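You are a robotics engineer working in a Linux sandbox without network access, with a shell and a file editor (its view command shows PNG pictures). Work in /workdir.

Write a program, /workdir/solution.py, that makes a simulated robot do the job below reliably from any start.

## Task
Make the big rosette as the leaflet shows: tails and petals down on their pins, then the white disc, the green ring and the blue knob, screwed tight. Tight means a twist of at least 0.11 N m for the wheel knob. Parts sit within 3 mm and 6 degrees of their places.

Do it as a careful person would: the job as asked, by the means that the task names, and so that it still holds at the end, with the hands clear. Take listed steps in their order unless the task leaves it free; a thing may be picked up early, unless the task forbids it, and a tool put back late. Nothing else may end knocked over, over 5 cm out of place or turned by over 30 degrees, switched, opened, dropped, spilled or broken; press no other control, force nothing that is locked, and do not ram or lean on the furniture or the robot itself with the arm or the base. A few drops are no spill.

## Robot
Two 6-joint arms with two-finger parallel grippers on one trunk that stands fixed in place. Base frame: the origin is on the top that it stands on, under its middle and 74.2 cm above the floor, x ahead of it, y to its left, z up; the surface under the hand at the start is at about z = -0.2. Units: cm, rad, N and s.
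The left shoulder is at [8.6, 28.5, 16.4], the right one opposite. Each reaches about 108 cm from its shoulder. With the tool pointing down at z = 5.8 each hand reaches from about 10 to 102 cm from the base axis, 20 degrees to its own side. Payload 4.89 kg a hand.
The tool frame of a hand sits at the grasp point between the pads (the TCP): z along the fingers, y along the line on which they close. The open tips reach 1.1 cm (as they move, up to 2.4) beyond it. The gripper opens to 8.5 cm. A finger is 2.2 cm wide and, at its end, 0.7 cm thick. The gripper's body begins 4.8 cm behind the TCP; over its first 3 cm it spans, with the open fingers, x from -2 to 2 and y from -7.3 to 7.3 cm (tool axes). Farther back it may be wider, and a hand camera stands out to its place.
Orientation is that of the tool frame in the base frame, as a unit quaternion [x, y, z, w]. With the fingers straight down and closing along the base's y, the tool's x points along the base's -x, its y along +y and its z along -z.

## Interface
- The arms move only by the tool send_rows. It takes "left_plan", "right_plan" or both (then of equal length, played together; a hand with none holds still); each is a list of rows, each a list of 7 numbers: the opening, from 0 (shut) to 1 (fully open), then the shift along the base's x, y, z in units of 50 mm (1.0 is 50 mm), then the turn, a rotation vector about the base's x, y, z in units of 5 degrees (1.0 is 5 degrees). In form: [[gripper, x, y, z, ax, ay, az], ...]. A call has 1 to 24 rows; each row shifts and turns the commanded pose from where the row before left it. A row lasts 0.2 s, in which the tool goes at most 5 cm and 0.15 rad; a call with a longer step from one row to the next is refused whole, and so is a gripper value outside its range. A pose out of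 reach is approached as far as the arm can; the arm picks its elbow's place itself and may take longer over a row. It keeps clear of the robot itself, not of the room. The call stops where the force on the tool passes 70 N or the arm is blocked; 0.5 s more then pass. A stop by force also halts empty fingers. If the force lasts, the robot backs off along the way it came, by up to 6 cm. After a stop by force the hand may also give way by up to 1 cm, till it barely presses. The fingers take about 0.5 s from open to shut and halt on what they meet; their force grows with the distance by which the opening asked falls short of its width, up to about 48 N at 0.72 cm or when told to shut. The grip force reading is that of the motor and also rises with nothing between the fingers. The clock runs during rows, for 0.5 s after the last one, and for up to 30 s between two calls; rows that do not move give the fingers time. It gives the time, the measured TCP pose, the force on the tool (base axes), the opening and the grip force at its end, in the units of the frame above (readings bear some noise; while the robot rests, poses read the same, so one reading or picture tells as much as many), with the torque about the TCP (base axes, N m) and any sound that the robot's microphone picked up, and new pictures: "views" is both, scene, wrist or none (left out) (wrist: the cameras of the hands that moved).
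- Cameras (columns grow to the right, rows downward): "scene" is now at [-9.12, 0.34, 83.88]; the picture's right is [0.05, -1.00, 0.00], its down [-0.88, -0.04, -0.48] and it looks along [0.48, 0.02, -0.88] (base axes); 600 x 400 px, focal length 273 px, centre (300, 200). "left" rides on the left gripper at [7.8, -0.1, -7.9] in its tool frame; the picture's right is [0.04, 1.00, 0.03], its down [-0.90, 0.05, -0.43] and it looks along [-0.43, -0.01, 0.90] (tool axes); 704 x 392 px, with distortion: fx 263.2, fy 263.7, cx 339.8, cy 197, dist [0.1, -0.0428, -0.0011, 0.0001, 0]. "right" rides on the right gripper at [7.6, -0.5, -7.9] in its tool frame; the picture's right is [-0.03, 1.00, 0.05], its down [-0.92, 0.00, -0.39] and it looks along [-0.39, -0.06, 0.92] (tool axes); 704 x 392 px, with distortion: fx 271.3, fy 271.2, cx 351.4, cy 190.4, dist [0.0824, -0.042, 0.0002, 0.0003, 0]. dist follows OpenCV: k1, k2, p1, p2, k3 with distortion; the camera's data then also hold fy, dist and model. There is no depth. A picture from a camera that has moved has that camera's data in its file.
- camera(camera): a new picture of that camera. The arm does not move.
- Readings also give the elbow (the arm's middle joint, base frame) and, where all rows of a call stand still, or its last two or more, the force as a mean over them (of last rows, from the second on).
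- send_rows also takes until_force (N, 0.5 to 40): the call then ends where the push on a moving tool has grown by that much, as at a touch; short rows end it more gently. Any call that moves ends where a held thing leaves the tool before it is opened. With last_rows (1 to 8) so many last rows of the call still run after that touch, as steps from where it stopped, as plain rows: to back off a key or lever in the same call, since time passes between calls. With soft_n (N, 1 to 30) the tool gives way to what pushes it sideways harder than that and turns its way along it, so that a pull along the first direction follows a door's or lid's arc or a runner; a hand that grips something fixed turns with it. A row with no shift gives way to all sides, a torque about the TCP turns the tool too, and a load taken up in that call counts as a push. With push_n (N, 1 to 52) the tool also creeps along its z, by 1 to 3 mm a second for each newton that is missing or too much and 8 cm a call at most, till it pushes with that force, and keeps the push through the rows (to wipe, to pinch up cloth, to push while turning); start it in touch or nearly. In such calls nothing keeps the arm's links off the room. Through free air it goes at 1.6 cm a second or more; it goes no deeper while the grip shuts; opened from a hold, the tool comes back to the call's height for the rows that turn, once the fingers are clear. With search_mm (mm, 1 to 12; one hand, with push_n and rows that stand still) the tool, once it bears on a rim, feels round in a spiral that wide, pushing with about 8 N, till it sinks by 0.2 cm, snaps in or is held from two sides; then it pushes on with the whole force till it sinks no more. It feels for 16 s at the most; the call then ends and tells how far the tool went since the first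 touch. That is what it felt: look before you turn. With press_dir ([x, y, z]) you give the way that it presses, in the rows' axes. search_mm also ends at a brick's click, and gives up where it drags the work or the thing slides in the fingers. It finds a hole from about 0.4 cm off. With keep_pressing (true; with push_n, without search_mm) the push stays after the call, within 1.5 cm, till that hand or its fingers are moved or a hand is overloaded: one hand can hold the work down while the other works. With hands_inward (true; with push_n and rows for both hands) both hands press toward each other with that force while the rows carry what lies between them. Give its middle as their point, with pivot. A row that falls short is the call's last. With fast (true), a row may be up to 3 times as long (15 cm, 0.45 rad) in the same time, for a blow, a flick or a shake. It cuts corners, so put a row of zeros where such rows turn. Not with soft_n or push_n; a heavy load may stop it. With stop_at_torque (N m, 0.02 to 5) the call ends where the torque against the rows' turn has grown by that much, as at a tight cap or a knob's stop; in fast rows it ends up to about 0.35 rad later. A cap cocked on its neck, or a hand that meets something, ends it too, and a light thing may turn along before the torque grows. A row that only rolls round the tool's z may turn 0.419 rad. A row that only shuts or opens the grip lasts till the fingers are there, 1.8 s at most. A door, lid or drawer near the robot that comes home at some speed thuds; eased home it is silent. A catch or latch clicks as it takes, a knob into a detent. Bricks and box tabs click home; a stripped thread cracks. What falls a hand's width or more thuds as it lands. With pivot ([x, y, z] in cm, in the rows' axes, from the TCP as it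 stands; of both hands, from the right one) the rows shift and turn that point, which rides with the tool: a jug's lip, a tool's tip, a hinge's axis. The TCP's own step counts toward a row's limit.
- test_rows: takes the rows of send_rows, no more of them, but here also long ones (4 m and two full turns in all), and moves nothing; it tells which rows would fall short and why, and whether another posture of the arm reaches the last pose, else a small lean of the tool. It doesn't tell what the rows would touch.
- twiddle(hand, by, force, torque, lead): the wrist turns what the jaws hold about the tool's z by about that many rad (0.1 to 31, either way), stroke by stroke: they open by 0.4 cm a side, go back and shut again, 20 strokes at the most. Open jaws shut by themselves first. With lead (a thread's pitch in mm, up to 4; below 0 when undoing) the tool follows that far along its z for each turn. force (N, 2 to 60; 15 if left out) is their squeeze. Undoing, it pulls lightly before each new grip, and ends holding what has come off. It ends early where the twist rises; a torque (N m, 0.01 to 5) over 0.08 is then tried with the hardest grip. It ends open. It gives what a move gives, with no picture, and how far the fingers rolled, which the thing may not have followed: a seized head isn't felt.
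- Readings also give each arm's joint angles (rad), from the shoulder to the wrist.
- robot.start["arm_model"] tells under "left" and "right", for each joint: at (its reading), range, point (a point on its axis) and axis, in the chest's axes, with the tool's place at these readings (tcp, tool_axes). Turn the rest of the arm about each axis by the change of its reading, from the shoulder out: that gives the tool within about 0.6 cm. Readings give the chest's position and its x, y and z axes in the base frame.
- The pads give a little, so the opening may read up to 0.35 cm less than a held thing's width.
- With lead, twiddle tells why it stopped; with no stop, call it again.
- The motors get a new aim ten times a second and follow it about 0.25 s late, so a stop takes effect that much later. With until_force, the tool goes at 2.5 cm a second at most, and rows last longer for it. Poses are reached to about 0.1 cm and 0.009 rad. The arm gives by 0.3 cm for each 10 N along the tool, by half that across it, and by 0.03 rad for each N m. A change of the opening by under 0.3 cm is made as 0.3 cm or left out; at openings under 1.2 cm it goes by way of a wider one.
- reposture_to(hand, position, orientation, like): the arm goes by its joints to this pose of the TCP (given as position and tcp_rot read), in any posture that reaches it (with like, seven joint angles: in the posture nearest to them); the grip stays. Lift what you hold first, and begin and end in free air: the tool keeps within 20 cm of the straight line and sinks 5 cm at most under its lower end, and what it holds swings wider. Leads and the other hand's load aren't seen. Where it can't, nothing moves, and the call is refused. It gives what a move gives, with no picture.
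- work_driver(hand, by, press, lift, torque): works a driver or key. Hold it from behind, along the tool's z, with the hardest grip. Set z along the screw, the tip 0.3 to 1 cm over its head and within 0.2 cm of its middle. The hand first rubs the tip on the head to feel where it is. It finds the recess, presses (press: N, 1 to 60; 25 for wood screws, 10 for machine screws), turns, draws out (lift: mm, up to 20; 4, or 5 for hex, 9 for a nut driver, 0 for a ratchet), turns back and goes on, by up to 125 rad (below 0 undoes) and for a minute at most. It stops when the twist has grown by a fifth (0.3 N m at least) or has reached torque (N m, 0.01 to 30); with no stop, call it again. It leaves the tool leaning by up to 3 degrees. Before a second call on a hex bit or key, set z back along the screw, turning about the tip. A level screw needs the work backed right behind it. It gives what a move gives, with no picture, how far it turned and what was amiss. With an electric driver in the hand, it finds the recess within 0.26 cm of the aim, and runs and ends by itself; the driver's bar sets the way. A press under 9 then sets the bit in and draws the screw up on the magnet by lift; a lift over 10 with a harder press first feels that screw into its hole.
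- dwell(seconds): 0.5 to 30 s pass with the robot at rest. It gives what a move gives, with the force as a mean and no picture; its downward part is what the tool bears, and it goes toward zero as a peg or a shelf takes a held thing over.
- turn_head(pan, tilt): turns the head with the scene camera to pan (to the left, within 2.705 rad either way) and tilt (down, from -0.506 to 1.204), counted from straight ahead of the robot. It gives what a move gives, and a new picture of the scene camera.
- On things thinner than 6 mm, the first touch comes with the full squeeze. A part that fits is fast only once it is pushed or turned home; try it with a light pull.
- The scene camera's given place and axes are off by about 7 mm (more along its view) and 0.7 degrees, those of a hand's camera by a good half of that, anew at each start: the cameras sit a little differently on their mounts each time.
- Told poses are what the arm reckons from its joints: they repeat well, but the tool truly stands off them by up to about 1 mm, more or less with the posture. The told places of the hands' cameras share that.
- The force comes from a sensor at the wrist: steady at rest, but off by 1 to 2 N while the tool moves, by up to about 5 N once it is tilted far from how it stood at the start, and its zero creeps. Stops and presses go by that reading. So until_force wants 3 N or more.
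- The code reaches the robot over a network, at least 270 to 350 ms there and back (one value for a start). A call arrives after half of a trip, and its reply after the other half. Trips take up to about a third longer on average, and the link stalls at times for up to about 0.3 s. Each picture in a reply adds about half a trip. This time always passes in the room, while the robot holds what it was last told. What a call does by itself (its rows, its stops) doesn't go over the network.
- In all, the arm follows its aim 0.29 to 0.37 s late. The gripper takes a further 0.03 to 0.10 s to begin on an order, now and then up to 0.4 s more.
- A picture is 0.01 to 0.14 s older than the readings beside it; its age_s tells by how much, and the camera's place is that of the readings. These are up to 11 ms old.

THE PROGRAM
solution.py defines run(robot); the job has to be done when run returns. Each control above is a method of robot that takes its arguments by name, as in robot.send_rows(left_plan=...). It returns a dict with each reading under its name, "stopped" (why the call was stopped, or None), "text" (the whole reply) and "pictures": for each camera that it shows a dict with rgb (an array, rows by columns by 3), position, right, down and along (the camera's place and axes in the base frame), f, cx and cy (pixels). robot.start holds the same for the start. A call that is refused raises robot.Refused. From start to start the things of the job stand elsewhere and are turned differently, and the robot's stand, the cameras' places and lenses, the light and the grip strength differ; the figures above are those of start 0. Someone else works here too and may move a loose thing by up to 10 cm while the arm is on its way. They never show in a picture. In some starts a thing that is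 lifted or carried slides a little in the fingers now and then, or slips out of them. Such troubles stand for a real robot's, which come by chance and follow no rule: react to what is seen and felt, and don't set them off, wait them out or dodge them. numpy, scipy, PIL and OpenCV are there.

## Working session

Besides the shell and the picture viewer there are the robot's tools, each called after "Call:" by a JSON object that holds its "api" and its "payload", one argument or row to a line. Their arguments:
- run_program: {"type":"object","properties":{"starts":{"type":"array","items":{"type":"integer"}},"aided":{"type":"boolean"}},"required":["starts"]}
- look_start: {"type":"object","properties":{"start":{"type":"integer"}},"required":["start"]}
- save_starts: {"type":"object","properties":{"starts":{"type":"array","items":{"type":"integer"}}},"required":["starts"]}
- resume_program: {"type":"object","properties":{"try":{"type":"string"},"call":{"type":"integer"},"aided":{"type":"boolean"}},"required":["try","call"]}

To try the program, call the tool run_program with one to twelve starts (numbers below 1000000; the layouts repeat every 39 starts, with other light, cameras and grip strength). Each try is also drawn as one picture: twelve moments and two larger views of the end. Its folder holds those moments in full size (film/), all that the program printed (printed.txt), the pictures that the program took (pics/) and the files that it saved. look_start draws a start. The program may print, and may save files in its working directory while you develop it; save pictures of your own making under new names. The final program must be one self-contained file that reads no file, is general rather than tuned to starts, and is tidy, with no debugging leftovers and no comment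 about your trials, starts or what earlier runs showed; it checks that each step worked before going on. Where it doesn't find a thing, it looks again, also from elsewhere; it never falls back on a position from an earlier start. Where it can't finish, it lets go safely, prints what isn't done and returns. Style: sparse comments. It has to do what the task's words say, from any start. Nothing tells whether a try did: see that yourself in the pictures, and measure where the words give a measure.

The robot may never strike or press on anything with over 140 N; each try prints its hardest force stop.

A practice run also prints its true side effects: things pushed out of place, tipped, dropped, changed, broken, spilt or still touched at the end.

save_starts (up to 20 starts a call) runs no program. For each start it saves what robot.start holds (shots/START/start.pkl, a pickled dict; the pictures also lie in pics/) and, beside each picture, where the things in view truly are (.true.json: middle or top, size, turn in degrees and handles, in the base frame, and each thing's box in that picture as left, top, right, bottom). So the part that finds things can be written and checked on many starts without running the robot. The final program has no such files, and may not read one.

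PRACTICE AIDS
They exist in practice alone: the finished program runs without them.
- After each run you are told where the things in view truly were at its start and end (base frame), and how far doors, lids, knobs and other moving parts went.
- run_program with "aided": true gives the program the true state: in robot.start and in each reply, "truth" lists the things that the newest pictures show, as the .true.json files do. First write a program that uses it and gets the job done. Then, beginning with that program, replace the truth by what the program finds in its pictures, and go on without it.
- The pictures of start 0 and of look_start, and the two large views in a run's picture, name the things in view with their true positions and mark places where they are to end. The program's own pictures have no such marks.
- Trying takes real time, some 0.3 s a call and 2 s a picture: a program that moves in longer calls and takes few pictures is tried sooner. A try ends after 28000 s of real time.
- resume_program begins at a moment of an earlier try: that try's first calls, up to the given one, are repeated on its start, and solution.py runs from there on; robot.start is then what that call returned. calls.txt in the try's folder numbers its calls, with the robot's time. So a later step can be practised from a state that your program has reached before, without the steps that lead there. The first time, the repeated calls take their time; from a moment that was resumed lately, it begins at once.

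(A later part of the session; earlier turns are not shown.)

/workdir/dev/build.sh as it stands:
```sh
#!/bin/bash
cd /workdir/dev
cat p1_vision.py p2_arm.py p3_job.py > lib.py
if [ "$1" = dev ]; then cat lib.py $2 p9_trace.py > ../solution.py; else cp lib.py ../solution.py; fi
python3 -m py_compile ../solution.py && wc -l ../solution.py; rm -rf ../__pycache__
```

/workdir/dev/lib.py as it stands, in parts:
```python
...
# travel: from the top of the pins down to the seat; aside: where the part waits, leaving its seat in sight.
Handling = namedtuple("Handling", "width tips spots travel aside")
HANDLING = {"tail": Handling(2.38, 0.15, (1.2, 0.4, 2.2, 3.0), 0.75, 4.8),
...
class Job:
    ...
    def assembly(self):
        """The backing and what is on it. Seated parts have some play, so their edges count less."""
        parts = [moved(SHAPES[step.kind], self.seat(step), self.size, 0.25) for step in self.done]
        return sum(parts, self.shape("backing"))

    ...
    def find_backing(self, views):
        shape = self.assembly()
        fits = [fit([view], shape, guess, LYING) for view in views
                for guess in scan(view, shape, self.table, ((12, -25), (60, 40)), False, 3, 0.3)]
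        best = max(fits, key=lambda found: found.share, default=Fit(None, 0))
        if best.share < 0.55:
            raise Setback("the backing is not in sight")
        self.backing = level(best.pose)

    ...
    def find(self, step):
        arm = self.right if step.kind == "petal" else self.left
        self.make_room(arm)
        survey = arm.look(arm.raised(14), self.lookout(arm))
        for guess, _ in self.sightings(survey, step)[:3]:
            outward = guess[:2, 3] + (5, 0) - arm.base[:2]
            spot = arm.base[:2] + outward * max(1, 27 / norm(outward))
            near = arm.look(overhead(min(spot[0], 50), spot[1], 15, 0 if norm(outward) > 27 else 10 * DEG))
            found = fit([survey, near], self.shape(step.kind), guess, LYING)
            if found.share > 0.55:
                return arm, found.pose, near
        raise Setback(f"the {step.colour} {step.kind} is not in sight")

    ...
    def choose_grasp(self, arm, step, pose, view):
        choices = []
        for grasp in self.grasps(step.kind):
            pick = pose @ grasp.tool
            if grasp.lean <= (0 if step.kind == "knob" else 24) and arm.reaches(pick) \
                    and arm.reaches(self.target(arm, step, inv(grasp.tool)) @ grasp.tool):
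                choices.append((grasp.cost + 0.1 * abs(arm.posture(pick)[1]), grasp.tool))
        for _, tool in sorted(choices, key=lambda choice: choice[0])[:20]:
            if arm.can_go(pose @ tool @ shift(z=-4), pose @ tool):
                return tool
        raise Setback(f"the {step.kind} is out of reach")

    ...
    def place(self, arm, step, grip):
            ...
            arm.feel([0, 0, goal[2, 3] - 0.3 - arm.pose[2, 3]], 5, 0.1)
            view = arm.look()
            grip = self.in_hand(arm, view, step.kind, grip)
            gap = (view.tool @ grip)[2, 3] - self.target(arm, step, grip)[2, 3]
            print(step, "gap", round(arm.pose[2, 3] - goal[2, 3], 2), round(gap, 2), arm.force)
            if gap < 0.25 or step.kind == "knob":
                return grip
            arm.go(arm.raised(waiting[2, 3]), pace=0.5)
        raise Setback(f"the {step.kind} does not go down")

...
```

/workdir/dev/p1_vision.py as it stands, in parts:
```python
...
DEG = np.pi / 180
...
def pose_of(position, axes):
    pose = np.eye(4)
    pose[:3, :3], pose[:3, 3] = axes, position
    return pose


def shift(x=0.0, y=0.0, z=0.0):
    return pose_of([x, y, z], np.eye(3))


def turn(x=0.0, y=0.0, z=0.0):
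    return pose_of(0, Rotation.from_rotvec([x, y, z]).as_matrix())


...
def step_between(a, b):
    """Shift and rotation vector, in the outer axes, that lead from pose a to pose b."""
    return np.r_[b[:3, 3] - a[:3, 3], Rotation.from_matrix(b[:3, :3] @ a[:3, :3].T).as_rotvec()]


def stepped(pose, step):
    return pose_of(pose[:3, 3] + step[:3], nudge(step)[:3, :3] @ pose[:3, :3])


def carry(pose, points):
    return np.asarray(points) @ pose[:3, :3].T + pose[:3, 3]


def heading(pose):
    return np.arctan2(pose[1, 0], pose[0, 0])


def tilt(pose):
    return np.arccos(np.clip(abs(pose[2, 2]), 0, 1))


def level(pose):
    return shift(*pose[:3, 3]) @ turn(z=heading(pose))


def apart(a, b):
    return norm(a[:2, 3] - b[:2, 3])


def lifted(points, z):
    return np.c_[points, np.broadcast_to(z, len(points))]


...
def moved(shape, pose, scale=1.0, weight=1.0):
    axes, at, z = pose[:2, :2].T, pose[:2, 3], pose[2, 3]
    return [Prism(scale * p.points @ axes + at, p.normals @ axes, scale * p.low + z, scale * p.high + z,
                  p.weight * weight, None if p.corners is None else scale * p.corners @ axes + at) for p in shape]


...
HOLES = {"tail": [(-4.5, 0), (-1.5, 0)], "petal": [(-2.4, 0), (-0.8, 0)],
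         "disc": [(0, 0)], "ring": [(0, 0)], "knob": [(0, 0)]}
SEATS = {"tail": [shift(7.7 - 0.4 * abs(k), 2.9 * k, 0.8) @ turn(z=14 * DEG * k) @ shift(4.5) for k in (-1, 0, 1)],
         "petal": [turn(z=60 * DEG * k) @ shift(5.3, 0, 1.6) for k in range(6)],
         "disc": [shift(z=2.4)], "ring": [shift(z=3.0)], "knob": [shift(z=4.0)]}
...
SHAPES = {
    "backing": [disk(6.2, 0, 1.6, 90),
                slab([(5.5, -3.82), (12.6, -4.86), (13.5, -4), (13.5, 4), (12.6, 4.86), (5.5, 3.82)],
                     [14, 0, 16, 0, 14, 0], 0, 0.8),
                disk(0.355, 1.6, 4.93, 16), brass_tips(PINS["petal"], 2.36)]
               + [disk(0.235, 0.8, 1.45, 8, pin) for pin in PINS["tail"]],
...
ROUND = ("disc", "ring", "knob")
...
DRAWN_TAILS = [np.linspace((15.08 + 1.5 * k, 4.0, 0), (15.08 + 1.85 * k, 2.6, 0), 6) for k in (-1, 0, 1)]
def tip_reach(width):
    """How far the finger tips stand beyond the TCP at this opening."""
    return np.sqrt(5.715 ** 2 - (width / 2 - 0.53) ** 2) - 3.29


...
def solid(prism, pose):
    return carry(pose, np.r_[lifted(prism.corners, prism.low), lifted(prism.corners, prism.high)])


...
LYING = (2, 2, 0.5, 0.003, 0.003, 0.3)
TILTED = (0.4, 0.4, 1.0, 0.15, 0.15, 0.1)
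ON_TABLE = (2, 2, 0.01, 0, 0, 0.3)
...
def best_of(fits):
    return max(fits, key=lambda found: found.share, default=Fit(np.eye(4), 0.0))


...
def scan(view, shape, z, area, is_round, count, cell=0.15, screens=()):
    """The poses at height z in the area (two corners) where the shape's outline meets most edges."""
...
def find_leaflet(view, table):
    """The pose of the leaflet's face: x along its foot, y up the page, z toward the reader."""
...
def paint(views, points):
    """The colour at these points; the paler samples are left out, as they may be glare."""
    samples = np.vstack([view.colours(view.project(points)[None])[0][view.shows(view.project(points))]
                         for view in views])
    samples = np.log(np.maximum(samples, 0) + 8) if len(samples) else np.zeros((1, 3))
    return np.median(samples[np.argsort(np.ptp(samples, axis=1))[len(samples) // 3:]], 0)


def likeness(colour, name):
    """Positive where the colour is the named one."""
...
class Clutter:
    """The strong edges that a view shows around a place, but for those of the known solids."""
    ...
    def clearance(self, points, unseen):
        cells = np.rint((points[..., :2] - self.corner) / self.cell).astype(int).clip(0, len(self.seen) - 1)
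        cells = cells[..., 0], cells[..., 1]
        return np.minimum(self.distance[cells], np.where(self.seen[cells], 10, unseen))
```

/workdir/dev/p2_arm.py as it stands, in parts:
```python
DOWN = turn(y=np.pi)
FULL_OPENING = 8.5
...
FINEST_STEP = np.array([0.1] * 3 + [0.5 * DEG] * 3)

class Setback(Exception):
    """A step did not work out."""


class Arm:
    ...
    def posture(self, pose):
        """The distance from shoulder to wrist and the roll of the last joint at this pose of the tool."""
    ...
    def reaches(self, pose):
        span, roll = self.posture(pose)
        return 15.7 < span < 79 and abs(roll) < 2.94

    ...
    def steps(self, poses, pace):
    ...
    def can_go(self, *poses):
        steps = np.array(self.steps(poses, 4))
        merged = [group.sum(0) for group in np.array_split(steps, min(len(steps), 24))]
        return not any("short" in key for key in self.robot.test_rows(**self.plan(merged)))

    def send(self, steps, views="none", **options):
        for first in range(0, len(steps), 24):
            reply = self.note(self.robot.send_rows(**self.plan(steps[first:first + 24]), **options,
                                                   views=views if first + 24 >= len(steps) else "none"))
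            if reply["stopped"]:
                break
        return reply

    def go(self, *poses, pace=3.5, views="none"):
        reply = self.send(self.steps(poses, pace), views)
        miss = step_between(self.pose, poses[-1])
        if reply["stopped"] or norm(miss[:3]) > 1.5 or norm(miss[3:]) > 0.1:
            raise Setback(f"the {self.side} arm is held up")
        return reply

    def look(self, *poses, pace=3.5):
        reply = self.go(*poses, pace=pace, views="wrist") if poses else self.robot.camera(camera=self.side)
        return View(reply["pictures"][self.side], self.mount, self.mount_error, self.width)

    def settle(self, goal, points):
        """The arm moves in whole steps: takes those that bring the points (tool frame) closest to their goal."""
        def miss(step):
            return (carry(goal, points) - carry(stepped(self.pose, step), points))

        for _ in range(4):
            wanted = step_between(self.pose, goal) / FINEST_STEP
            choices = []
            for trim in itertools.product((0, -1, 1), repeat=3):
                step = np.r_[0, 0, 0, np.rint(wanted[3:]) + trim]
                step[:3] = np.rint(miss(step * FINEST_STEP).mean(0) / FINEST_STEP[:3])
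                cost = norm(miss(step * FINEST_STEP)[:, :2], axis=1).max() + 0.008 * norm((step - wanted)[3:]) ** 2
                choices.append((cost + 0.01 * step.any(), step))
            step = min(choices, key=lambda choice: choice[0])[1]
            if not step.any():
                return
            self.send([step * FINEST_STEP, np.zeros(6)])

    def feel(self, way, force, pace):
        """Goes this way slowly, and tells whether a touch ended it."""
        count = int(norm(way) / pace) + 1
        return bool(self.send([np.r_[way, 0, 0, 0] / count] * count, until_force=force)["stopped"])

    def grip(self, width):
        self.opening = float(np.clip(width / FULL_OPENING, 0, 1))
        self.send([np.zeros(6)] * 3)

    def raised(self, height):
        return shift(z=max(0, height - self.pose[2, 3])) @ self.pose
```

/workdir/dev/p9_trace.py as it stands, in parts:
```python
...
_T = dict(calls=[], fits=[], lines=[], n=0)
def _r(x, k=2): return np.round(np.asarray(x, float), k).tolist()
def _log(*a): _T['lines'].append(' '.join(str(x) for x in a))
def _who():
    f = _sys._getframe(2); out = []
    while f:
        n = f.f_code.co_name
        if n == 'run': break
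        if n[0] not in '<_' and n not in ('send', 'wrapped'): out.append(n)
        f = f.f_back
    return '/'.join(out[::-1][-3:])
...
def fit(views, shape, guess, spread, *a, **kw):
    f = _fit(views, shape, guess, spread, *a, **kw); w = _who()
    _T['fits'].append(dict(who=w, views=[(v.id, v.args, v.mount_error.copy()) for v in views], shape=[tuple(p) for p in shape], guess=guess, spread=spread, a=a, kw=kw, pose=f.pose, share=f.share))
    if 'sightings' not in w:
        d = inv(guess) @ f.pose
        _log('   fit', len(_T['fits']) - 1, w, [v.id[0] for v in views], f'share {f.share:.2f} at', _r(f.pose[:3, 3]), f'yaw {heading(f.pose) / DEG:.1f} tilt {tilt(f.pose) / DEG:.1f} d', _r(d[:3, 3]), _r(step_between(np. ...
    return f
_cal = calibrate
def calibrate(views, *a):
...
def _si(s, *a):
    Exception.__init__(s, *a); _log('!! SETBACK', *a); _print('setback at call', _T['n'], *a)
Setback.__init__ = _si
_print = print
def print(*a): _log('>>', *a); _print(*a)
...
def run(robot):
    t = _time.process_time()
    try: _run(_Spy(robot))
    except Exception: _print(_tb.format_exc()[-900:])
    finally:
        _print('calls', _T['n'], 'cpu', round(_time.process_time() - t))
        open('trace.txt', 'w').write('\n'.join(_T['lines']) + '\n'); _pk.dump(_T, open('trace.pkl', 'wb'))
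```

View /tmp/m.png

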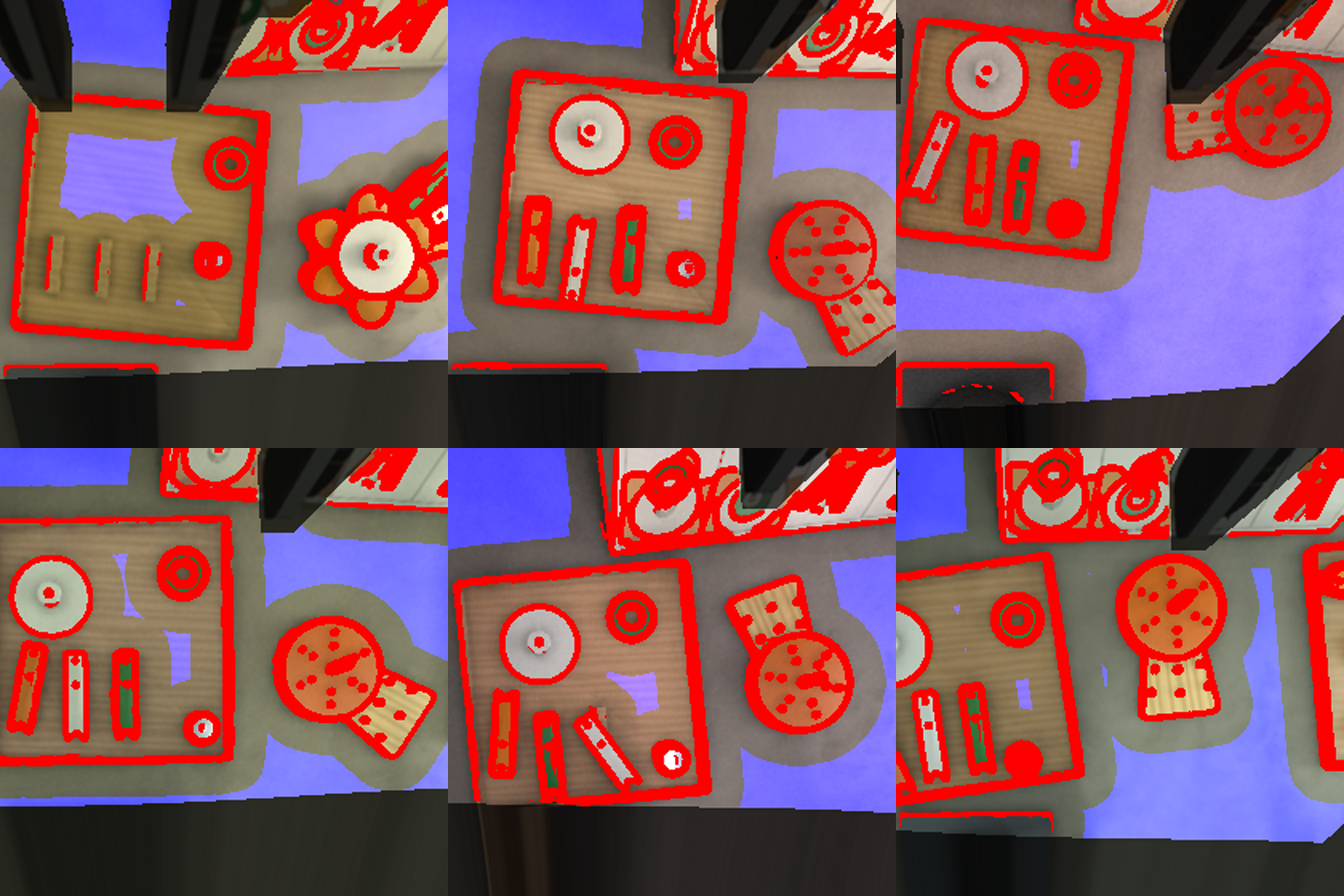

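```bash
cd /workdir && python3 - <<'E'
s=open('dev/p2_arm.py').read()
a=s.index('    def settle('); b=s.index('    def feel(')
s=s[:a]+'''    def settle(self, goal, points):
        """The arm moves in whole steps: takes those that bring the points (tool frame) right over their goal."""
        def miss(step):
            return (carry(goal, points) - carry(stepped(self.pose, step * FINEST_STEP), points))[:, :2]

        def cost(step):
            return norm(miss(step), axis=1).max() + 0.008 * norm(step[3:] - wanted) ** 2 + 0.02 * step.any()

        for _ in range(3):
            wanted = (step_between(self.pose, goal) / FINEST_STEP)[3:]
            choices = [np.r_[0, 0, 0, np.rint(wanted) + trim] for trim in itertools.product((0, -1, 1), repeat=3)]
            for step in choices:
                step[:2] = np.rint(miss(step).mean(0) / FINEST_STEP[:2])
            step = min([np.zeros(6), *choices], key=cost)
            if not step.any():
                return
            self.send([step * FINEST_STEP, np.zeros(6)])

'''+s[b:]
open('dev/p2_arm.py','w').write(s)
E
cat > dev/p3_job.py <<'E'


Step = namedtuple("Step", "colour kind seat")

# width: between the jaws; grips: where along the part the finger tips may go, and how far over its underside;
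# travel: from the top of the pins down to the seat; lean: how far the hand may lean there, in degrees.
Handling = namedtuple("Handling", "width grips travel lean")
HANDLING = {"tail": Handling(2.38, [(1.2, 0.15), (0.5, 0.15), (2.2, 0.15), (3.0, 0.15)], 0.75, 24),
            "petal": Handling(4.68, [(0.7, 0.15)], 0.75, 24),
            "disc": Handling(2.98, [(0, 0.8)], 2.6, 24),
            "ring": Handling(5.79, [(0, 0.25)], 1.0, 18),
            "knob": Handling(3.79, [(0, 0.4)], 1.0, 0)}
FINGER_GAP = 0.45
CARRY_HEIGHT = 6.3


def overhead(x, y, z, pitch=0):
    return shift(x, y, z) @ turn(y=pitch * DEG) @ DOWN


def finger_prints(width):
    """Points under the two finger tips, in the tool frame."""
    return np.array([(x, side * (width / 2 + y), tip_reach(width))
                     for x in (-1.1, -0.4, 0.4, 1.1) for y in (0.4, 0.8) for side in (-1, 1)])


class Job:
    def __init__(self, robot):
        self.robot = robot
        self.left, self.right = self.arms = Arm(robot, "left"), Arm(robot, "right")
        self.arm = self.left
        self.size = 0.96
        self.backing = shift(z=-0.5)
        self.leaflet = None
        self.survey = None
        self.steps, self.done = [], []
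        self.held, self.grip = None, None
        self.astray = False
        self.failed_picks = []

    # What is known of the work

    @property
    def table(self):
        return self.backing[2, 3]

    def shape(self, kind):
        return moved(SHAPES[kind], np.eye(4), self.size)

    def seat(self, step):
        seat = SEATS[step.kind][step.seat]
        return pose_of(self.size * seat[:3, 3], seat[:3, :3])

    def assembly(self):
        """The backing and what is on it. Seated parts have some play, so their edges count less."""
        parts = [moved(SHAPES[step.kind], self.seat(step), self.size, 0.25) for step in self.done]
        return sum(parts, self.shape("backing"))

    def load(self):
        return None if self.held is None else solid(self.shape(self.held)[0], self.grip)

    def is_seated(self, step, pose):
        offset = inv(self.backing @ self.seat(step)) @ pose
        return (norm(offset[:2, 3]) < 0.3 and abs(offset[2, 3]) < 0.35 and tilt(offset) < 4 * DEG
                and (step.kind in ROUND or abs(heading(offset)) < 5 * DEG))

    def before_leaflet(self, points, margin):
        x, y, z = carry(inv(self.leaflet), points).T
        return np.all((z > margin) | (abs(x) > 21 + margin) | (y > 30.5 + margin))

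    def allows(self, tool):
        return self.arm.reaches(tool) and self.before_leaflet(carry(tool, HAND), 0.5)

    def colour_match(self, view, step, pose):
        body = self.shape(step.kind)[0]
        return likeness(paint([view], carry(pose, lifted(body.points - 0.2 * body.normals, body.high))), step.colour)

    # Looking

    def use(self, arm):
        """Makes this the working arm and swings the other one out of its way."""
        self.arm, other = arm, self.right if arm is self.left else self.left
        room = np.clip(6 + other.outer * (10 if self.leaflet is None else self.leaflet[1, 3]), 6, 22)
        parking = overhead(other.base[0] + np.sqrt(28 ** 2 - room ** 2), other.base[1] + other.outer * room, 32)
        if apart(other.pose, parking) > 2:
            other.go(other.raised(16), parking)

    def lookouts(self, first, middle_first):
        for arm in sorted(self.arms, key=lambda arm: arm is not first):
            self.use(arm)
            places = [(33, 30, 32, 5), (33, 0, 32, 5)][::-1 if middle_first else 1]
            for x, y, z, pitch in places + [(33, 18, 26, 28), (35, 22, 30, -12), (33, 42, 26, 20)]:
                self.survey = arm.look(arm.raised(12), overhead(x, 6 + arm.outer * y, z, pitch))
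                yield self.survey

    def look_over(self, pose, height):
        """A view with the camera nearly straight above the pose."""
        outward = pose[:2, 3] + (5, 0) - self.arm.base[:2]
        x, y = self.arm.base[:2] + outward * max(1, 27 / norm(outward))
        tool = overhead(x, y, height, np.clip(2 * (27 - norm(outward)), 0, 25))
        while not self.before_leaflet(carry(tool, HAND), 2):
            tool = shift(-1) @ tool
        return self.arm.look(self.arm.raised(10), tool)

    def read_leaflet(self, attempt):
        self.use(self.left)
        view = self.arm.look(overhead(36 - attempt, (10, 20, 0)[attempt % 3], 30, -25))
        face, share = find_leaflet(view, self.table)
        colours = [paint([view], carry(face, points)) for points in DRAWN_TAILS]
        match_of = {order: [likeness(colour, name) for colour, name in zip(colours, order)]
                    for order in itertools.permutations(("orange", "white", "green"))}
        order = max(match_of, key=lambda order: sum(match_of[order]))
        if share < 0.6 or min(match_of[order]) < -0.15:
            raise Setback("the leaflet cannot be read")
        self.leaflet = face
        self.steps = [*(Step(order[seat], "tail", seat) for seat in (1, 0, 2)),
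                      *(Step("orange", "petal", seat) for seat in range(6)),
                      Step("white", "disc", 0), Step("green", "ring", 0), Step("blue", "knob", 0)]

    def spot_backing(self, view):
        shape, y = self.assembly(), view.tool[1, 3]
        screens = [] if self.held is None else [carry(view.tool, self.load())]
        guesses = scan(view, shape, self.table, ((12, y - 30), (58, y + 30)), False, 4, 0.3, screens)
        found = best_of(fit([view], shape, guess, LYING, held=self.load()) for guess in guesses
                        if self.before_leaflet(guess[:3, 3], 0))
        return level(found.pose) if found.share > 0.55 else None

    def find_backing(self):
        for view in self.lookouts(self.arm, True):
            pose = self.spot_backing(view)
            if pose is not None:
                return pose
        raise Setback("the backing is not in sight")

    def track_backing(self, view):
        """Updates the backing's pose from a close view. If it has been moved, finds it anew and returns False."""
        found = fit_or_search([view], self.assembly(), self.backing, (0.3, 0.3, 0.03, 0, 0, 0.03),
                              (0.4, 0.4, 0.03, 0, 0, 0.05), self.load())
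        if found.share > 0.5:
            stayed = apart(found.pose, self.backing) < 0.5
            self.backing = found.pose
            return stayed
        pose = self.spot_backing(self.look_over(self.backing, 21))
        if pose is None and self.held:
            raise Setback("the backing has been moved")
        pose = self.find_backing() if pose is None else pose
        pose[2, 3] = self.table
        self.backing = fit([self.look_over(pose, 15)], self.assembly(), pose, ON_TABLE, held=self.load()).pose
        return False

    def calibrate(self, arm, attempt):
        """Measures the kit and this hand's camera mount by looking at the backing from all round."""
        self.use(arm)
        pose = self.find_backing()
        self.use(arm)
        centre = shift(*pose[:2, 3], self.table)
        roll = arm.posture(centre @ overhead(0, 0, 9))[1]
        tools = [centre @ turn(z=angle * DEG - roll) @ overhead(x, y, z + attempt // 2, pitch)
                 for angle, x, y, z, pitch in ((-110, 4, 0, 9, 0), (0, 2, -4, 9, 0), (0, 0, 0, 9, -20), (0, 5, 0, 9, 25),
                                               (0, 2, 4, 9, 0), (110, 4, 0, 9, 0), (110, 4, 0, 17, 0))]
        views = [arm.look(tool) for tool in tools if self.allows(tool) and arm.can_go(tool)]
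        if len(views) < 4:
            raise Setback("there is no room to look at the backing")
        arm.mount_error[:] = 0
        found, size = calibrate(views, self.shape("backing"), pose, 0.03)
        if found.share < 0.6:
            arm.mount_error[:] = 0
            raise Setback("the views of the backing do not agree")
        self.backing, self.size = found.pose, self.size * size

    def sightings(self, view, step):
        """Where the view may show such a loose part, the likeliest first."""
        shape, y = self.shape(step.kind), view.tool[1, 3]
        taken = [self.backing @ self.seat(other) for other in self.done if other.kind == step.kind]
        scored = []
        for guess in scan(view, shape, self.table + 0.9, ((5, y - 32), (66, y + 32)), step.kind in ROUND, 40):
            if self.before_leaflet(guess[:3, 3], 0) and all(apart(guess, seat) > 1.5 for seat in taken):
                pose, share = fit([view], shape, guess, LYING, (3, 2, 2))
                colour = self.colour_match(view, step, pose)
                if share > 0.45 and colour > -0.12:
                    stray = self.astray and apart(pose, self.backing) < 16
                    scored.append((share + min(colour, 0.2) + 0.25 * stray, pose))
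        return [pose for _, pose in sorted(scored, key=lambda entry: -entry[0])]

    def find(self, step):
        for survey in self.lookouts(self.right if step.kind == "petal" else self.left, self.astray):
            for guess in self.sightings(survey, step)[:3]:
                if self.arm.outer * guess[1, 3] > -22:
                    view = self.look_over(guess, 14)
                    pose, share = fit_or_search([view], self.shape(step.kind), guess, LYING, TILTED)
                    if share > 0.72 and self.colour_match(view, step, pose) > 0:
                        return pose, view
        raise Setback(f"the {step.colour} {step.kind} is not in sight")

    # Handling

    def make_space(self, attempt):
        """Slides the backing by its stud until the finished rosette will clear the things around it."""
        for _ in range(3):
            arm = self.arm
            view = arm.look(arm.raised(12), overhead(np.clip(carry(self.backing, (4, 0, 0))[0], 27, 38),
                                                     self.backing[1, 3], 30, 5))
            if not self.track_backing(view):
                continue
            clutter = Clutter(view, self.backing[:2, 3], 27, self.table + 1.2,
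                              [solid(prism, self.backing) for prism in self.shape("backing")[:3]])
            parts = [moved(SHAPES[step.kind], self.backing @ self.seat(step), self.size)[0] for step in self.steps[:9]]
            edge = np.vstack([np.r_[part.points, part.corners] for part in parts])
            needed = np.where(norm(edge - self.backing[:2, 3], axis=1) > 10, 1.0, 0.5)
            ways = np.mgrid[-7:7.1:0.5, -7:7.1:0.5].reshape(2, -1).T
            spare = (clutter.clearance(edge + ways[:, None], 10) - needed).min(1)
            if spare[len(ways) // 2] >= 0 or spare.max() < 0:
                return
            way = ways[np.argmax(np.minimum(spare, 0.8) - 0.15 * norm(ways, axis=1) - (spare < 0))]
            stud = overhead(*self.backing[:2, 3], self.table + 3.2 + tip_reach(0.7))
            arm.opening = 2.5 / FULL_OPENING
            if self.track_backing(arm.look(shift(z=4) @ stud)):
                arm.go(shift(*self.backing[:2, 3] - stud[:2, 3], 2.3) @ stud)
                if arm.feel((0, 0, -2.3), 5, 0.2):
                    raise Setback("the stud cannot be taken")
                arm.grip(0)
                arm.feel((*way, 0.1), 12, 0.25)
                arm.grip(2.5)
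            arm.go(arm.raised(12))
            arm.opening = 1.0
        raise Setback("there is no room for the rosette")

    def grasps(self, kind):
        """Cost, lean and tool pose in the part's frame. The best are upright, with the camera over the holes."""
        handling = HANDLING[kind]
        turns = [(0, angle) for angle in range(0, 360, 10)] if kind in ROUND else [(0, 0), (3, 180)]
        upright = overhead(0, 0, tip_reach(handling.width * self.size))
        for (rank, (x, z)), (cost, angle), lean in itertools.product(enumerate(handling.grips), turns, range(-48, 49, 6)):
            if lean >= -30:
                tips = shift(x * self.size, 0, z + 1.1 * abs(np.sin(lean * DEG)))
                yield (cost + 0.5 * rank + (lean / 12) ** 2, abs(lean),
                       tips @ turn(z=angle * DEG) @ turn(y=lean * DEG) @ upright)

    def seating_pose(self, step, grip):
        """The tool's pose with the part on its seat. For round parts, the camera is on the arm's own side."""
        seat = self.backing @ self.seat(step)
        if step.kind in ROUND:
            seat = seat @ turn(z=self.arm.outer * np.pi / 2 - heading(seat @ inv(grip)))
        return seat @ inv(grip)

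    def choose_grasp(self, step, pose, view):
        """The tool's pose in the part's frame, and whether the part can be seated from that grasp."""
        handling = HANDLING[step.kind]
        clutter = Clutter(view, pose[:2, 3], 9, pose[2, 3] + 0.7,
                          [solid(prism, pose) for prism in self.shape(step.kind) if prism.corners is not None])
        prints = finger_prints(handling.width * self.size + 2 * FINGER_GAP)
        choices = []
        for cost, lean, tool in self.grasps(step.kind):
            pick = pose @ tool
            if self.allows(pick):
                direct = lean <= handling.lean and self.allows(self.seating_pose(step, inv(tool)))
                tips = carry(pick, prints)
                cost += 0.1 * abs(self.arm.posture(pick)[1])
                cost += 20 * np.exp(-clutter.clearance(tips, 10) / 0.4).mean()
                cost += sum(4 for failed in self.failed_picks if norm(tips[:, None] - failed, axis=2).min(1).max() < 0.7)
                choices += [(cost + 8, False, tool)] + [(cost, True, tool)] * bool(direct)
        out_of_reach = []
        for _, direct, tool in sorted(choices, key=lambda choice: choice[0])[:150]:
            pick, seated = pose @ tool, self.seating_pose(step, inv(tool))
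            if any(abs(tool - other).max() < 0.05 for other in out_of_reach):
                continue
            if not self.arm.can_go(pick @ shift(z=-8), pick):
                out_of_reach.append(tool)
            elif not direct or self.arm.can_go(shift(z=5) @ seated, seated):
                return tool, direct
        raise Setback(f"the {step.kind} is out of reach")

    def check_grip(self, view):
        """Measures how the part sits in the fingers."""
        if self.arm.width < 0.5:
            raise Setback(f"the {self.held} has slipped out")
        found = fit_or_search([view], self.shape(self.held), view.tool @ self.grip, (0.3, 0.1, 0.05, 0.006, 0.012, 0.05),
                              (0.5, 0.1, 0.3, 0.04, 0.15, 0.08))
        if found.share < 0.45:
            raise Setback(f"the {self.held} sits badly in the fingers")
        self.grip = inv(view.tool) @ found.pose

    def pick(self, step, pose, view, tool):
        arm, width = self.arm, HANDLING[step.kind].width * self.size
        arm.opening = (width + 2 * FINGER_GAP) / FULL_OPENING
        close = arm.look(pose @ tool @ shift(z=-8), pose @ tool @ shift(z=-3.5))
        seen, share = fit_or_search([view, close], self.shape(step.kind), pose, LYING, TILTED)
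        if share < 0.55:
            raise Setback(f"the {step.kind} has been moved")
        if step.kind in ROUND:
            seen = seen @ turn(z=heading(pose) - heading(seen))
        goal = seen @ tool
        self.failed_picks.append(carry(goal, finger_prints(width + 2 * FINGER_GAP)))
        arm.go(goal @ shift(z=-1.8))
        arm.settle(goal @ shift(z=-1.8), [(0, 0, 2)])
        arm.feel(goal[:3, 3] - arm.pose[:3, 3], 4, 0.2)
        if arm.pose[2, 3] > goal[2, 3] + 0.3:
            raise Setback(f"something is in the way beside the {step.kind}")
        arm.grip(0)
        if abs(arm.width - width) > 0.4:
            raise Setback(f"the fingers have missed the {step.kind}")
        self.failed_picks.pop()
        self.held, self.grip, self.astray = step.kind, inv(arm.pose) @ seen, True
        self.check_grip(arm.look(shift(z=max(self.table + CARRY_HEIGHT - seen[2, 3], 1)) @ arm.pose, pace=1.5))

    def let_go(self):
        self.arm.grip(max(self.arm.width + 0.7, 1.5))
        self.held = None
        return self.arm.look(shift(z=4) @ self.arm.pose, pace=1.5)

    def set_down(self):
        """Lays the held part on a free spot from which it can be taken with an upright hand."""
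        arm, body = self.arm, self.shape(self.held)[0]
        clutter = Clutter(self.survey, self.survey.tool[:2, 3], 30, self.table + 0.7)
        spots = lifted(np.mgrid[18:52:1.5, -36:56:1.5].reshape(2, -1).T, self.table + 2.2)
        spots = spots[abs(norm(spots[:, :2] - arm.base[:2], axis=1) - 39) < 11]
        needs = np.r_[lifted(np.r_[body.points, body.points / 2], 0), carry(inv(self.grip), finger_prints(arm.width + 1))]
        choices = []
        for angle in range(0, 360, 30):
            room = clutter.clearance(spots[:, None] + carry(turn(z=angle * DEG), needs), 0).min(1)
            for spot, free in zip(spots[room > 0.2], room[room > 0.2]):
                tool = shift(*spot) @ turn(z=angle * DEG) @ inv(self.grip)
                if self.allows(shift(z=-2.2) @ tool):
                    twist = abs(arm.posture(tool)[1] - arm.posture(arm.pose)[1])
                    choices.append((apart(tool, arm.pose) + apart(tool, self.backing) + twist - 15 * min(free, 2), tool))
        for _, tool in sorted(choices, key=lambda choice: choice[0])[:200:10]:
            if arm.can_go(shift(z=CARRY_HEIGHT - 2.2) @ tool, shift(z=-2.2) @ tool):
                arm.go(shift(z=CARRY_HEIGHT - 2.2) @ tool, tool, pace=2.5)
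                break
        arm.feel((0, 0, self.table - 0.4 - (arm.pose @ self.grip)[2, 3]), 4, 0.15)
        self.let_go()

    def line_up(self, step):
        """Brings the part over its seat, looking at both, and returns the tool's pose for seating it."""
        arm, height = self.arm, HANDLING[step.kind].travel * self.size
        for _ in range(4):
            goal = self.seating_pose(step, self.grip)
            rise = self.table + CARRY_HEIGHT - (goal @ self.grip)[2, 3]
            aside = -6.5 * arm.outer * (step.kind in ROUND)
            view = arm.look(arm.raised(goal[2, 3] + rise), shift(0, aside, rise) @ goal, pace=2.5)
            self.check_grip(view)
            if not self.track_backing(view):
                continue
            if step.kind not in ROUND:
                view = arm.look(shift(z=height + 0.5) @ self.seating_pose(step, self.grip), pace=1.5)
                self.check_grip(view)
                if not self.track_backing(view):
                    continue
            goal = self.seating_pose(step, self.grip)
            if step.kind == "ring":
                disc = self.backing @ self.seat(self.done[-1])
                seen = fit([view], self.shape("disc"), disc, (0.3, 0.3, 0.03, 0, 0, 0), held=self.load()).pose
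                goal = shift(*(seen - disc)[:2, 3]) @ goal
            return goal
        raise Setback("the backing does not stay put")

    def lower_onto_seat(self, step):
        arm, holes = self.arm, self.size * lifted(HOLES[step.kind], 0)
        for x, y in (0, 0), (0, 0), (0.1, 0), (-0.1, 0), (0, 0.1), (0, -0.1):
            goal = self.line_up(step) @ shift(x, y)
            above = shift(z=HANDLING[step.kind].travel * self.size + 0.4) @ goal
            arm.go(shift(z=arm.pose[2, 3] - above[2, 3]) @ above, above, pace=1.5)
            arm.settle(above, carry(self.grip, holes))
            arm.feel((0, 0, goal[2, 3] - 0.4 - arm.pose[2, 3]), 7, 0.1)
            self.check_grip(arm.look())
            gap = carry(inv(self.backing @ self.seat(step)) @ arm.pose @ self.grip, holes)[:, 2].max()
            _log("GAP", step, round(gap, 2))
            if gap < 0.35 or step.kind == "knob":
                return
            arm.go(above, pace=0.3)
        raise Setback(f"the {step.kind} does not go down")

    def screw_tight(self):
        raise SystemError("knob")

    def add(self, step, attempt):
        pose, view = self.find(step)
        if not (self.astray and self.is_seated(step, pose)):
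            tool, direct = self.choose_grasp(step, pose, view)
            self.pick(step, pose, view, tool)
            if not direct:
                self.astray = False
                raise Setback(f"the {step.kind} needs another grip")
            self.lower_onto_seat(step)
            if step.kind == "knob":
                self.screw_tight()
            seat = self.backing @ self.seat(step)
            pose, share = fit_or_search([self.let_go()], self.shape(step.kind), seat, LYING, TILTED)
            if share < 0.55 or not self.is_seated(step, pose):
                raise Setback(f"the {step.kind} is not on its seat")
        self.done.append(step)
        self.astray = False

    # The course of the job

    def free_hand(self):
        """Leaves the working hand empty and above the work."""
        arm = self.arm
        if self.held and arm.width > 0.5:
            arm.go(arm.raised(self.table + CARRY_HEIGHT + 2.5), pace=1)
            self.set_down()
        elif arm.opening == 0:
            self.let_go()
        arm.go(arm.raised(12), pace=1.5)

    def persist(self, action, *arguments, tries=8):
        for attempt in range(tries):
            try:
                if attempt:
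                    self.free_hand()
                return action(*arguments, attempt)
            except (Setback, self.robot.Refused):
                if attempt == tries - 1:
                    raise

    def run(self):
        for arm in self.arms:
            arm.go(shift(min(0, 36 - arm.pose[0, 3]), 0, 1) @ arm.pose)
        self.persist(self.read_leaflet)
        self.persist(self.calibrate, self.right)
        self.persist(self.calibrate, self.left)
        self.persist(self.make_space, tries=2)
        for step in self.steps:
            self.persist(self.add, step)


def run(robot):
    try:
        Job(robot).run()
    except Setback as setback:
        print(setback)
E
python3 - <<'E'
s=open('/workdir/dev/p2_arm.py').read()
s=s.replace('''

class Setback''','''# Corners of the finger tips, the gripper's body, the camera and the wrist, in the tool frame.
HAND = np.array([(x, side * y, z) for xs, y, z in (((-1.1, 1.1), 4, 2.4), ((-2, 2), 6.5, -4.8), ((10.5,), 3, -7),
                                                  ((-5, 5), 5, -14), ((-6, 6), 6, -24))
                 for x in xs for side in (-1, 1)])


class Setback''',1)
open('/workdir/dev/p2_arm.py','w').write(s)
s=open('/workdir/dev/p9_trace.py').read()
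s=s.replace("except Exception: _print(_tb.format_exc()[-900:])","except SystemError: pass\n    except Exception: _print(_tb.format_exc()[-500:])")
s=s.replace("_print('setback at call', _T['n'], *a)","_print('@', _T['n'], *a)").replace("('send', 'wrapped')","('send', 'wrapped', 'persist', 'add', 'go', 'best_of')")
s=s.replace("if 'sightings' not in w:","if 'sightings' not in w and 'leaflet' not in w and not (a and len(a[0]) == 5):")
s=s.replace("_cal = calibrate","""_fos = fit_or_search
def fit_or_search(views, shape, guess, *a):
    n = len(_T['fits']); f = _fos(views, shape, guess, *a)
    k = [i for i in range(n, len(_T['fits'])) if _T['fits'][i]['pose'] is f.pose][0]; _T['fits'][k]['chosen'] = True
    if k > n:
        d = inv(guess) @ f.pose; _log('   WIDE', k, f'share {f.share:.2f} at', _r(f.pose[:3, 3]), 'd', _r(d[:3, 3]), _r(step_between(np.eye(4), d)[3:] / DEG, 1))
    return f
_cal = calibrate""")
open('/workdir/dev/p9_trace.py','w').write(s)
E
dev/build.sh dev
```

```text
1096 ../solution.py
```

Call:
{"api": "run_program", "payload": {
  "starts": [19,6,11],
  "aided": true
}}

```text
start 19: the program ran to its end; ended at 168 s after 69 calls; force stops 0; side effects: none; picture: runs/008_start19/film.png
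truly, at the start (base frame, cm): rosette backing middle [37.7, 10.0, 1.5], turned -175.0 degrees; rosette petal middle [33.6, -20.9, 0.6], turned -82.0 degrees; rosette petal middle [34.6, -30.6, 0.6], turned -78.0 degrees; rosette petal middle [40.9, -17.3, 0.6], turned 124.0 degrees; rosette petal middle [42.6, -29.0, 0.6], turned -78.0 degrees; rosette petal middle [49.2, -19.7, 0.6], turned 45.0 degrees; rosette petal middle [51.5, -28.4, 0.6], turned 74.0 degrees; rosette tail middle [29.8, 45.6, 0.7], turned 175.0 degrees; rosette tail middle [29.3, 39.9, 0.7], turned 175.0 degrees; rosette tail middle [28.8, 34.3, 0.7], turned 175.0 degrees; rosette disc middle [43.7, 38.1, 0.4], turned 43.0 degrees; rosette ring middle [43.2, 27.6, 0.1], turned -137.0 degrees; wheel knob middle [26.3, 25.1, 0.3], turned 167.0 degrees; petal tray middle [41.6, -23.9, -0.2], turned -78.0 degrees; big rosette leaflet middle [64.0, 8.7, 12.4], turned -88.0 degrees; rosette parts tray middle [35.2, 35.5, -0.1], turned -95.0 degrees
truly, at the end (base frame, cm): rosette backing middle [39.7, 3.6, 1.5], turned -174.0 degrees; rosette petal middle [33.6, -20.9, 0.6], turned -82.0 degrees; rosette petal middle [34.6, -30.6, 0.6], turned -78.0 degrees; rosette petal middle [40.9, -17.3, 0.6], turned 124.0 degrees; rosette petal middle [42.6, -29.0, 0.6], turned -78.0 degrees; rosette petal middle [49.2, -19.7, 0.6], turned 45.0 degrees; rosette petal middle [51.5, -28.4, 0.6], turned 74.0 degrees; rosette tail middle [29.8, 45.6, 0.7], turned 175.0 degrees; rosette tail middle [29.3, 39.9, 0.7], turned 175.0 degrees; rosette tail middle [28.8, 34.3, 0.7], turned 175.0 degrees; rosette disc middle [43.7, 38.1, 0.4], turned 43.0 degrees; rosette ring middle [43.2, 27.6, 0.1], turned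 -137.0 degrees; wheel knob middle [26.3, 25.1, 0.3], turned 167.0 degrees; white t-shirt middle [43.5, -48.0, 2.3], its own corners (two of the hem, then the upper outer ends) [[35.6, -48.7, -0.7], [42.8, -47.6, -0.7], [48.8, -57.6, -0.8], [37.8, -40.4, -0.8]], the middle of its top edge [52.0, -50.0, -0.4], 20% lying open; big rosette leaflet middle [64.0, 8.7, 12.4], turned -88.0 degrees; petal tray middle [41.6, -23.9, -0.2], turned -78.0 degrees
@ 56 there is no room for the rosette
@ 69 there is no room for the rosette
there is no room for the rosette
calls 69 cpu 8

start 6: the program ran to its end; ended at 76 s after 42 calls; force stops 0; side effects: none; picture: runs/008_start6/film.png
truly, at the start (base frame, cm): rosette backing middle [30.2, 17.6, 1.8], turned 110.0 degrees; rosette petal middle [28.3, -13.6, 0.9], turned -58.0 degrees; rosette petal middle [26.7, -23.4, 0.9], turned 175.0 degrees; rosette petal middle [35.4, -11.1, 0.9], turned 90.0 degrees; rosette petal middle [34.9, -23.2, 0.9], turned -93.0 degrees; rosette petal middle [43.2, -12.6, 0.9], turned -93.0 degrees; rosette petal middle [42.6, -23.7, 0.9], turned -93.0 degrees; rosette tail middle [31.6, 50.9, 0.9], turned -178.0 degrees; rosette tail middle [31.8, 45.2, 0.9], turned -178.0 degrees; rosette tail middle [31.9, 39.6, 0.9], turned -178.0 degrees; rosette disc middle [46.0, 46.8, 0.6], turned 97.0 degrees; rosette ring middle [44.2, 32.3, 0.3], turned 29.0 degrees; big rosette leaflet middle [62.1, 13.3, 12.6], turned -96.0 degrees; petal tray middle [35.2, -17.7, 0.1], turned -93.0 degrees; rosette parts tray middle [38.2, 41.5, 0.1], turned -88.0 degrees
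truly, at the end (base frame, cm): rosette backing middle [30.2, 17.6, 1.8], turned 110.0 degrees; rosette petal middle [28.3, -13.6, 0.9], turned -58.0 degrees; rosette petal middle [26.7, -23.4, 0.9], turned 175.0 degrees; rosette petal middle [35.4, -11.1, 0.9], turned 90.0 degrees; rosette petal middle [34.9, -23.2, 0.9], turned -93.0 degrees; rosette petal middle [43.2, -12.6, 0.9], turned -93.0 degrees; rosette petal middle [42.6, -23.7, 0.9], turned -93.0 degrees; rosette tail middle [31.6, 50.9, 0.9], turned -178.0 degrees; rosette tail middle [31.8, 45.2, 0.9], turned -178.0 degrees; rosette tail middle [31.9, 39.6, 0.9], turned -178.0 degrees; rosette disc middle [46.0, 46.8, 0.6], turned 97.0 degrees; rosette ring middle [44.2, 32.3, 0.3], turned 29.0 degrees; wheel knob middle [18.2, 32.8, 0.0], turned -104.0 degrees; rosette parts tray middle [38.2, 41.5, 0.1], turned -88.0 degrees; petal tray middle [35.2, -17.7, 0.1], turned -93.0 degrees; big rosette leaflet middle [62.1, 13.3, 12.6], turned -96.0 degrees
@ 21 the right arm is held up
@ 24 the right arm is held up
@ 27 the right arm is held up
@ 30 the right arm is held up
@ 33 the right arm is held up
@ 36 the right arm is held up
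@ 39 the right arm is held up
@ 42 the right arm is held up
the right arm is held up
calls 42 cpu 5

start 11: the program ran to its end; ended at 160 s after 65 calls; force stops 0; side effects: none; picture: runs/008_start11/film.png
truly, at the start (base frame, cm): rosette backing middle [35.3, 7.7, 1.8], turned -31.0 degrees; rosette petal middle [29.3, -16.6, 1.0], turned -89.0 degrees; rosette petal middle [29.6, -26.8, 1.0], turned -89.0 degrees; rosette petal middle [37.4, -14.6, 1.0], turned -79.0 degrees; rosette petal middle [38.1, -26.6, 1.0], turned -89.0 degrees; rosette petal middle [46.8, -17.3, 1.0], turned 82.0 degrees; rosette petal middle [46.7, -26.3, 1.0], turned -89.0 degrees; rosette tail middle [27.7, 44.2, 1.1], turned 176.0 degrees; rosette tail middle [27.2, 38.1, 1.1], turned 176.0 degrees; rosette tail middle [28.5, 32.2, 1.1], turned 3.0 degrees; rosette disc middle [41.8, 37.8, 0.7], turned -75.0 degrees; rosette ring middle [41.0, 26.1, 0.4], turned -84.0 degrees; wheel knob middle [23.7, 23.6, 0.6], turned 0.0 degrees; big rosette leaflet middle [63.1, 10.0, 12.8], turned -88.0 degrees; rosette parts tray middle [33.6, 33.4, 0.2], turned -94.0 degrees; petal tray middle [38.0, -21.5, 0.2], turned -89.0 degrees
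truly, at the end (base frame, cm): rosette backing middle [31.4, 6.2, 1.8], turned -31.0 degrees; rosette petal middle [29.3, -16.6, 1.0], turned -89.0 degrees; rosette petal middle [29.6, -26.8, 1.0], turned -89.0 degrees; rosette petal middle [37.4, -14.6, 1.0], turned -79.0 degrees; rosette petal middle [38.1, -26.6, 1.0], turned -89.0 degrees; rosette petal middle [46.8, -17.3, 1.0], turned 82.0 degrees; rosette petal middle [46.7, -26.3, 1.0], turned -89.0 degrees; rosette tail middle [27.7, 44.2, 1.1], turned 176.0 degrees; rosette tail middle [27.2, 38.1, 1.1], turned 176.0 degrees; rosette tail middle [28.5, 32.2, 1.1], turned 3.0 degrees; rosette disc middle [41.8, 37.8, 0.7], turned -75.0 degrees; rosette ring middle [41.0, 26.1, 0.4], turned -84.0 degrees; wheel knob middle [23.7, 23.6, 0.6], turned 0.0 degrees; white t-shirt middle [43.2, -47.0, 2.7], its own corners (two of the hem, then the upper outer ends) [[35.3, -47.8, -0.4], [42.5, -46.6, -0.4], [48.5, -56.6, -0.4], [37.4, -39.5, -0.4]], the middle of its top edge [51.7, -48.9, 0.0], 20% lying open; big rosette leaflet middle [63.1, 10.0, 12.8], turned -88.0 degrees; rosette parts tray middle [33.6, 33.4, 0.2], turned -94.0 degrees
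@ 54 there is no room for the rosette
@ 65 there is no room for the rosette
there is no room for the rosette
calls 65 cpu 9
```

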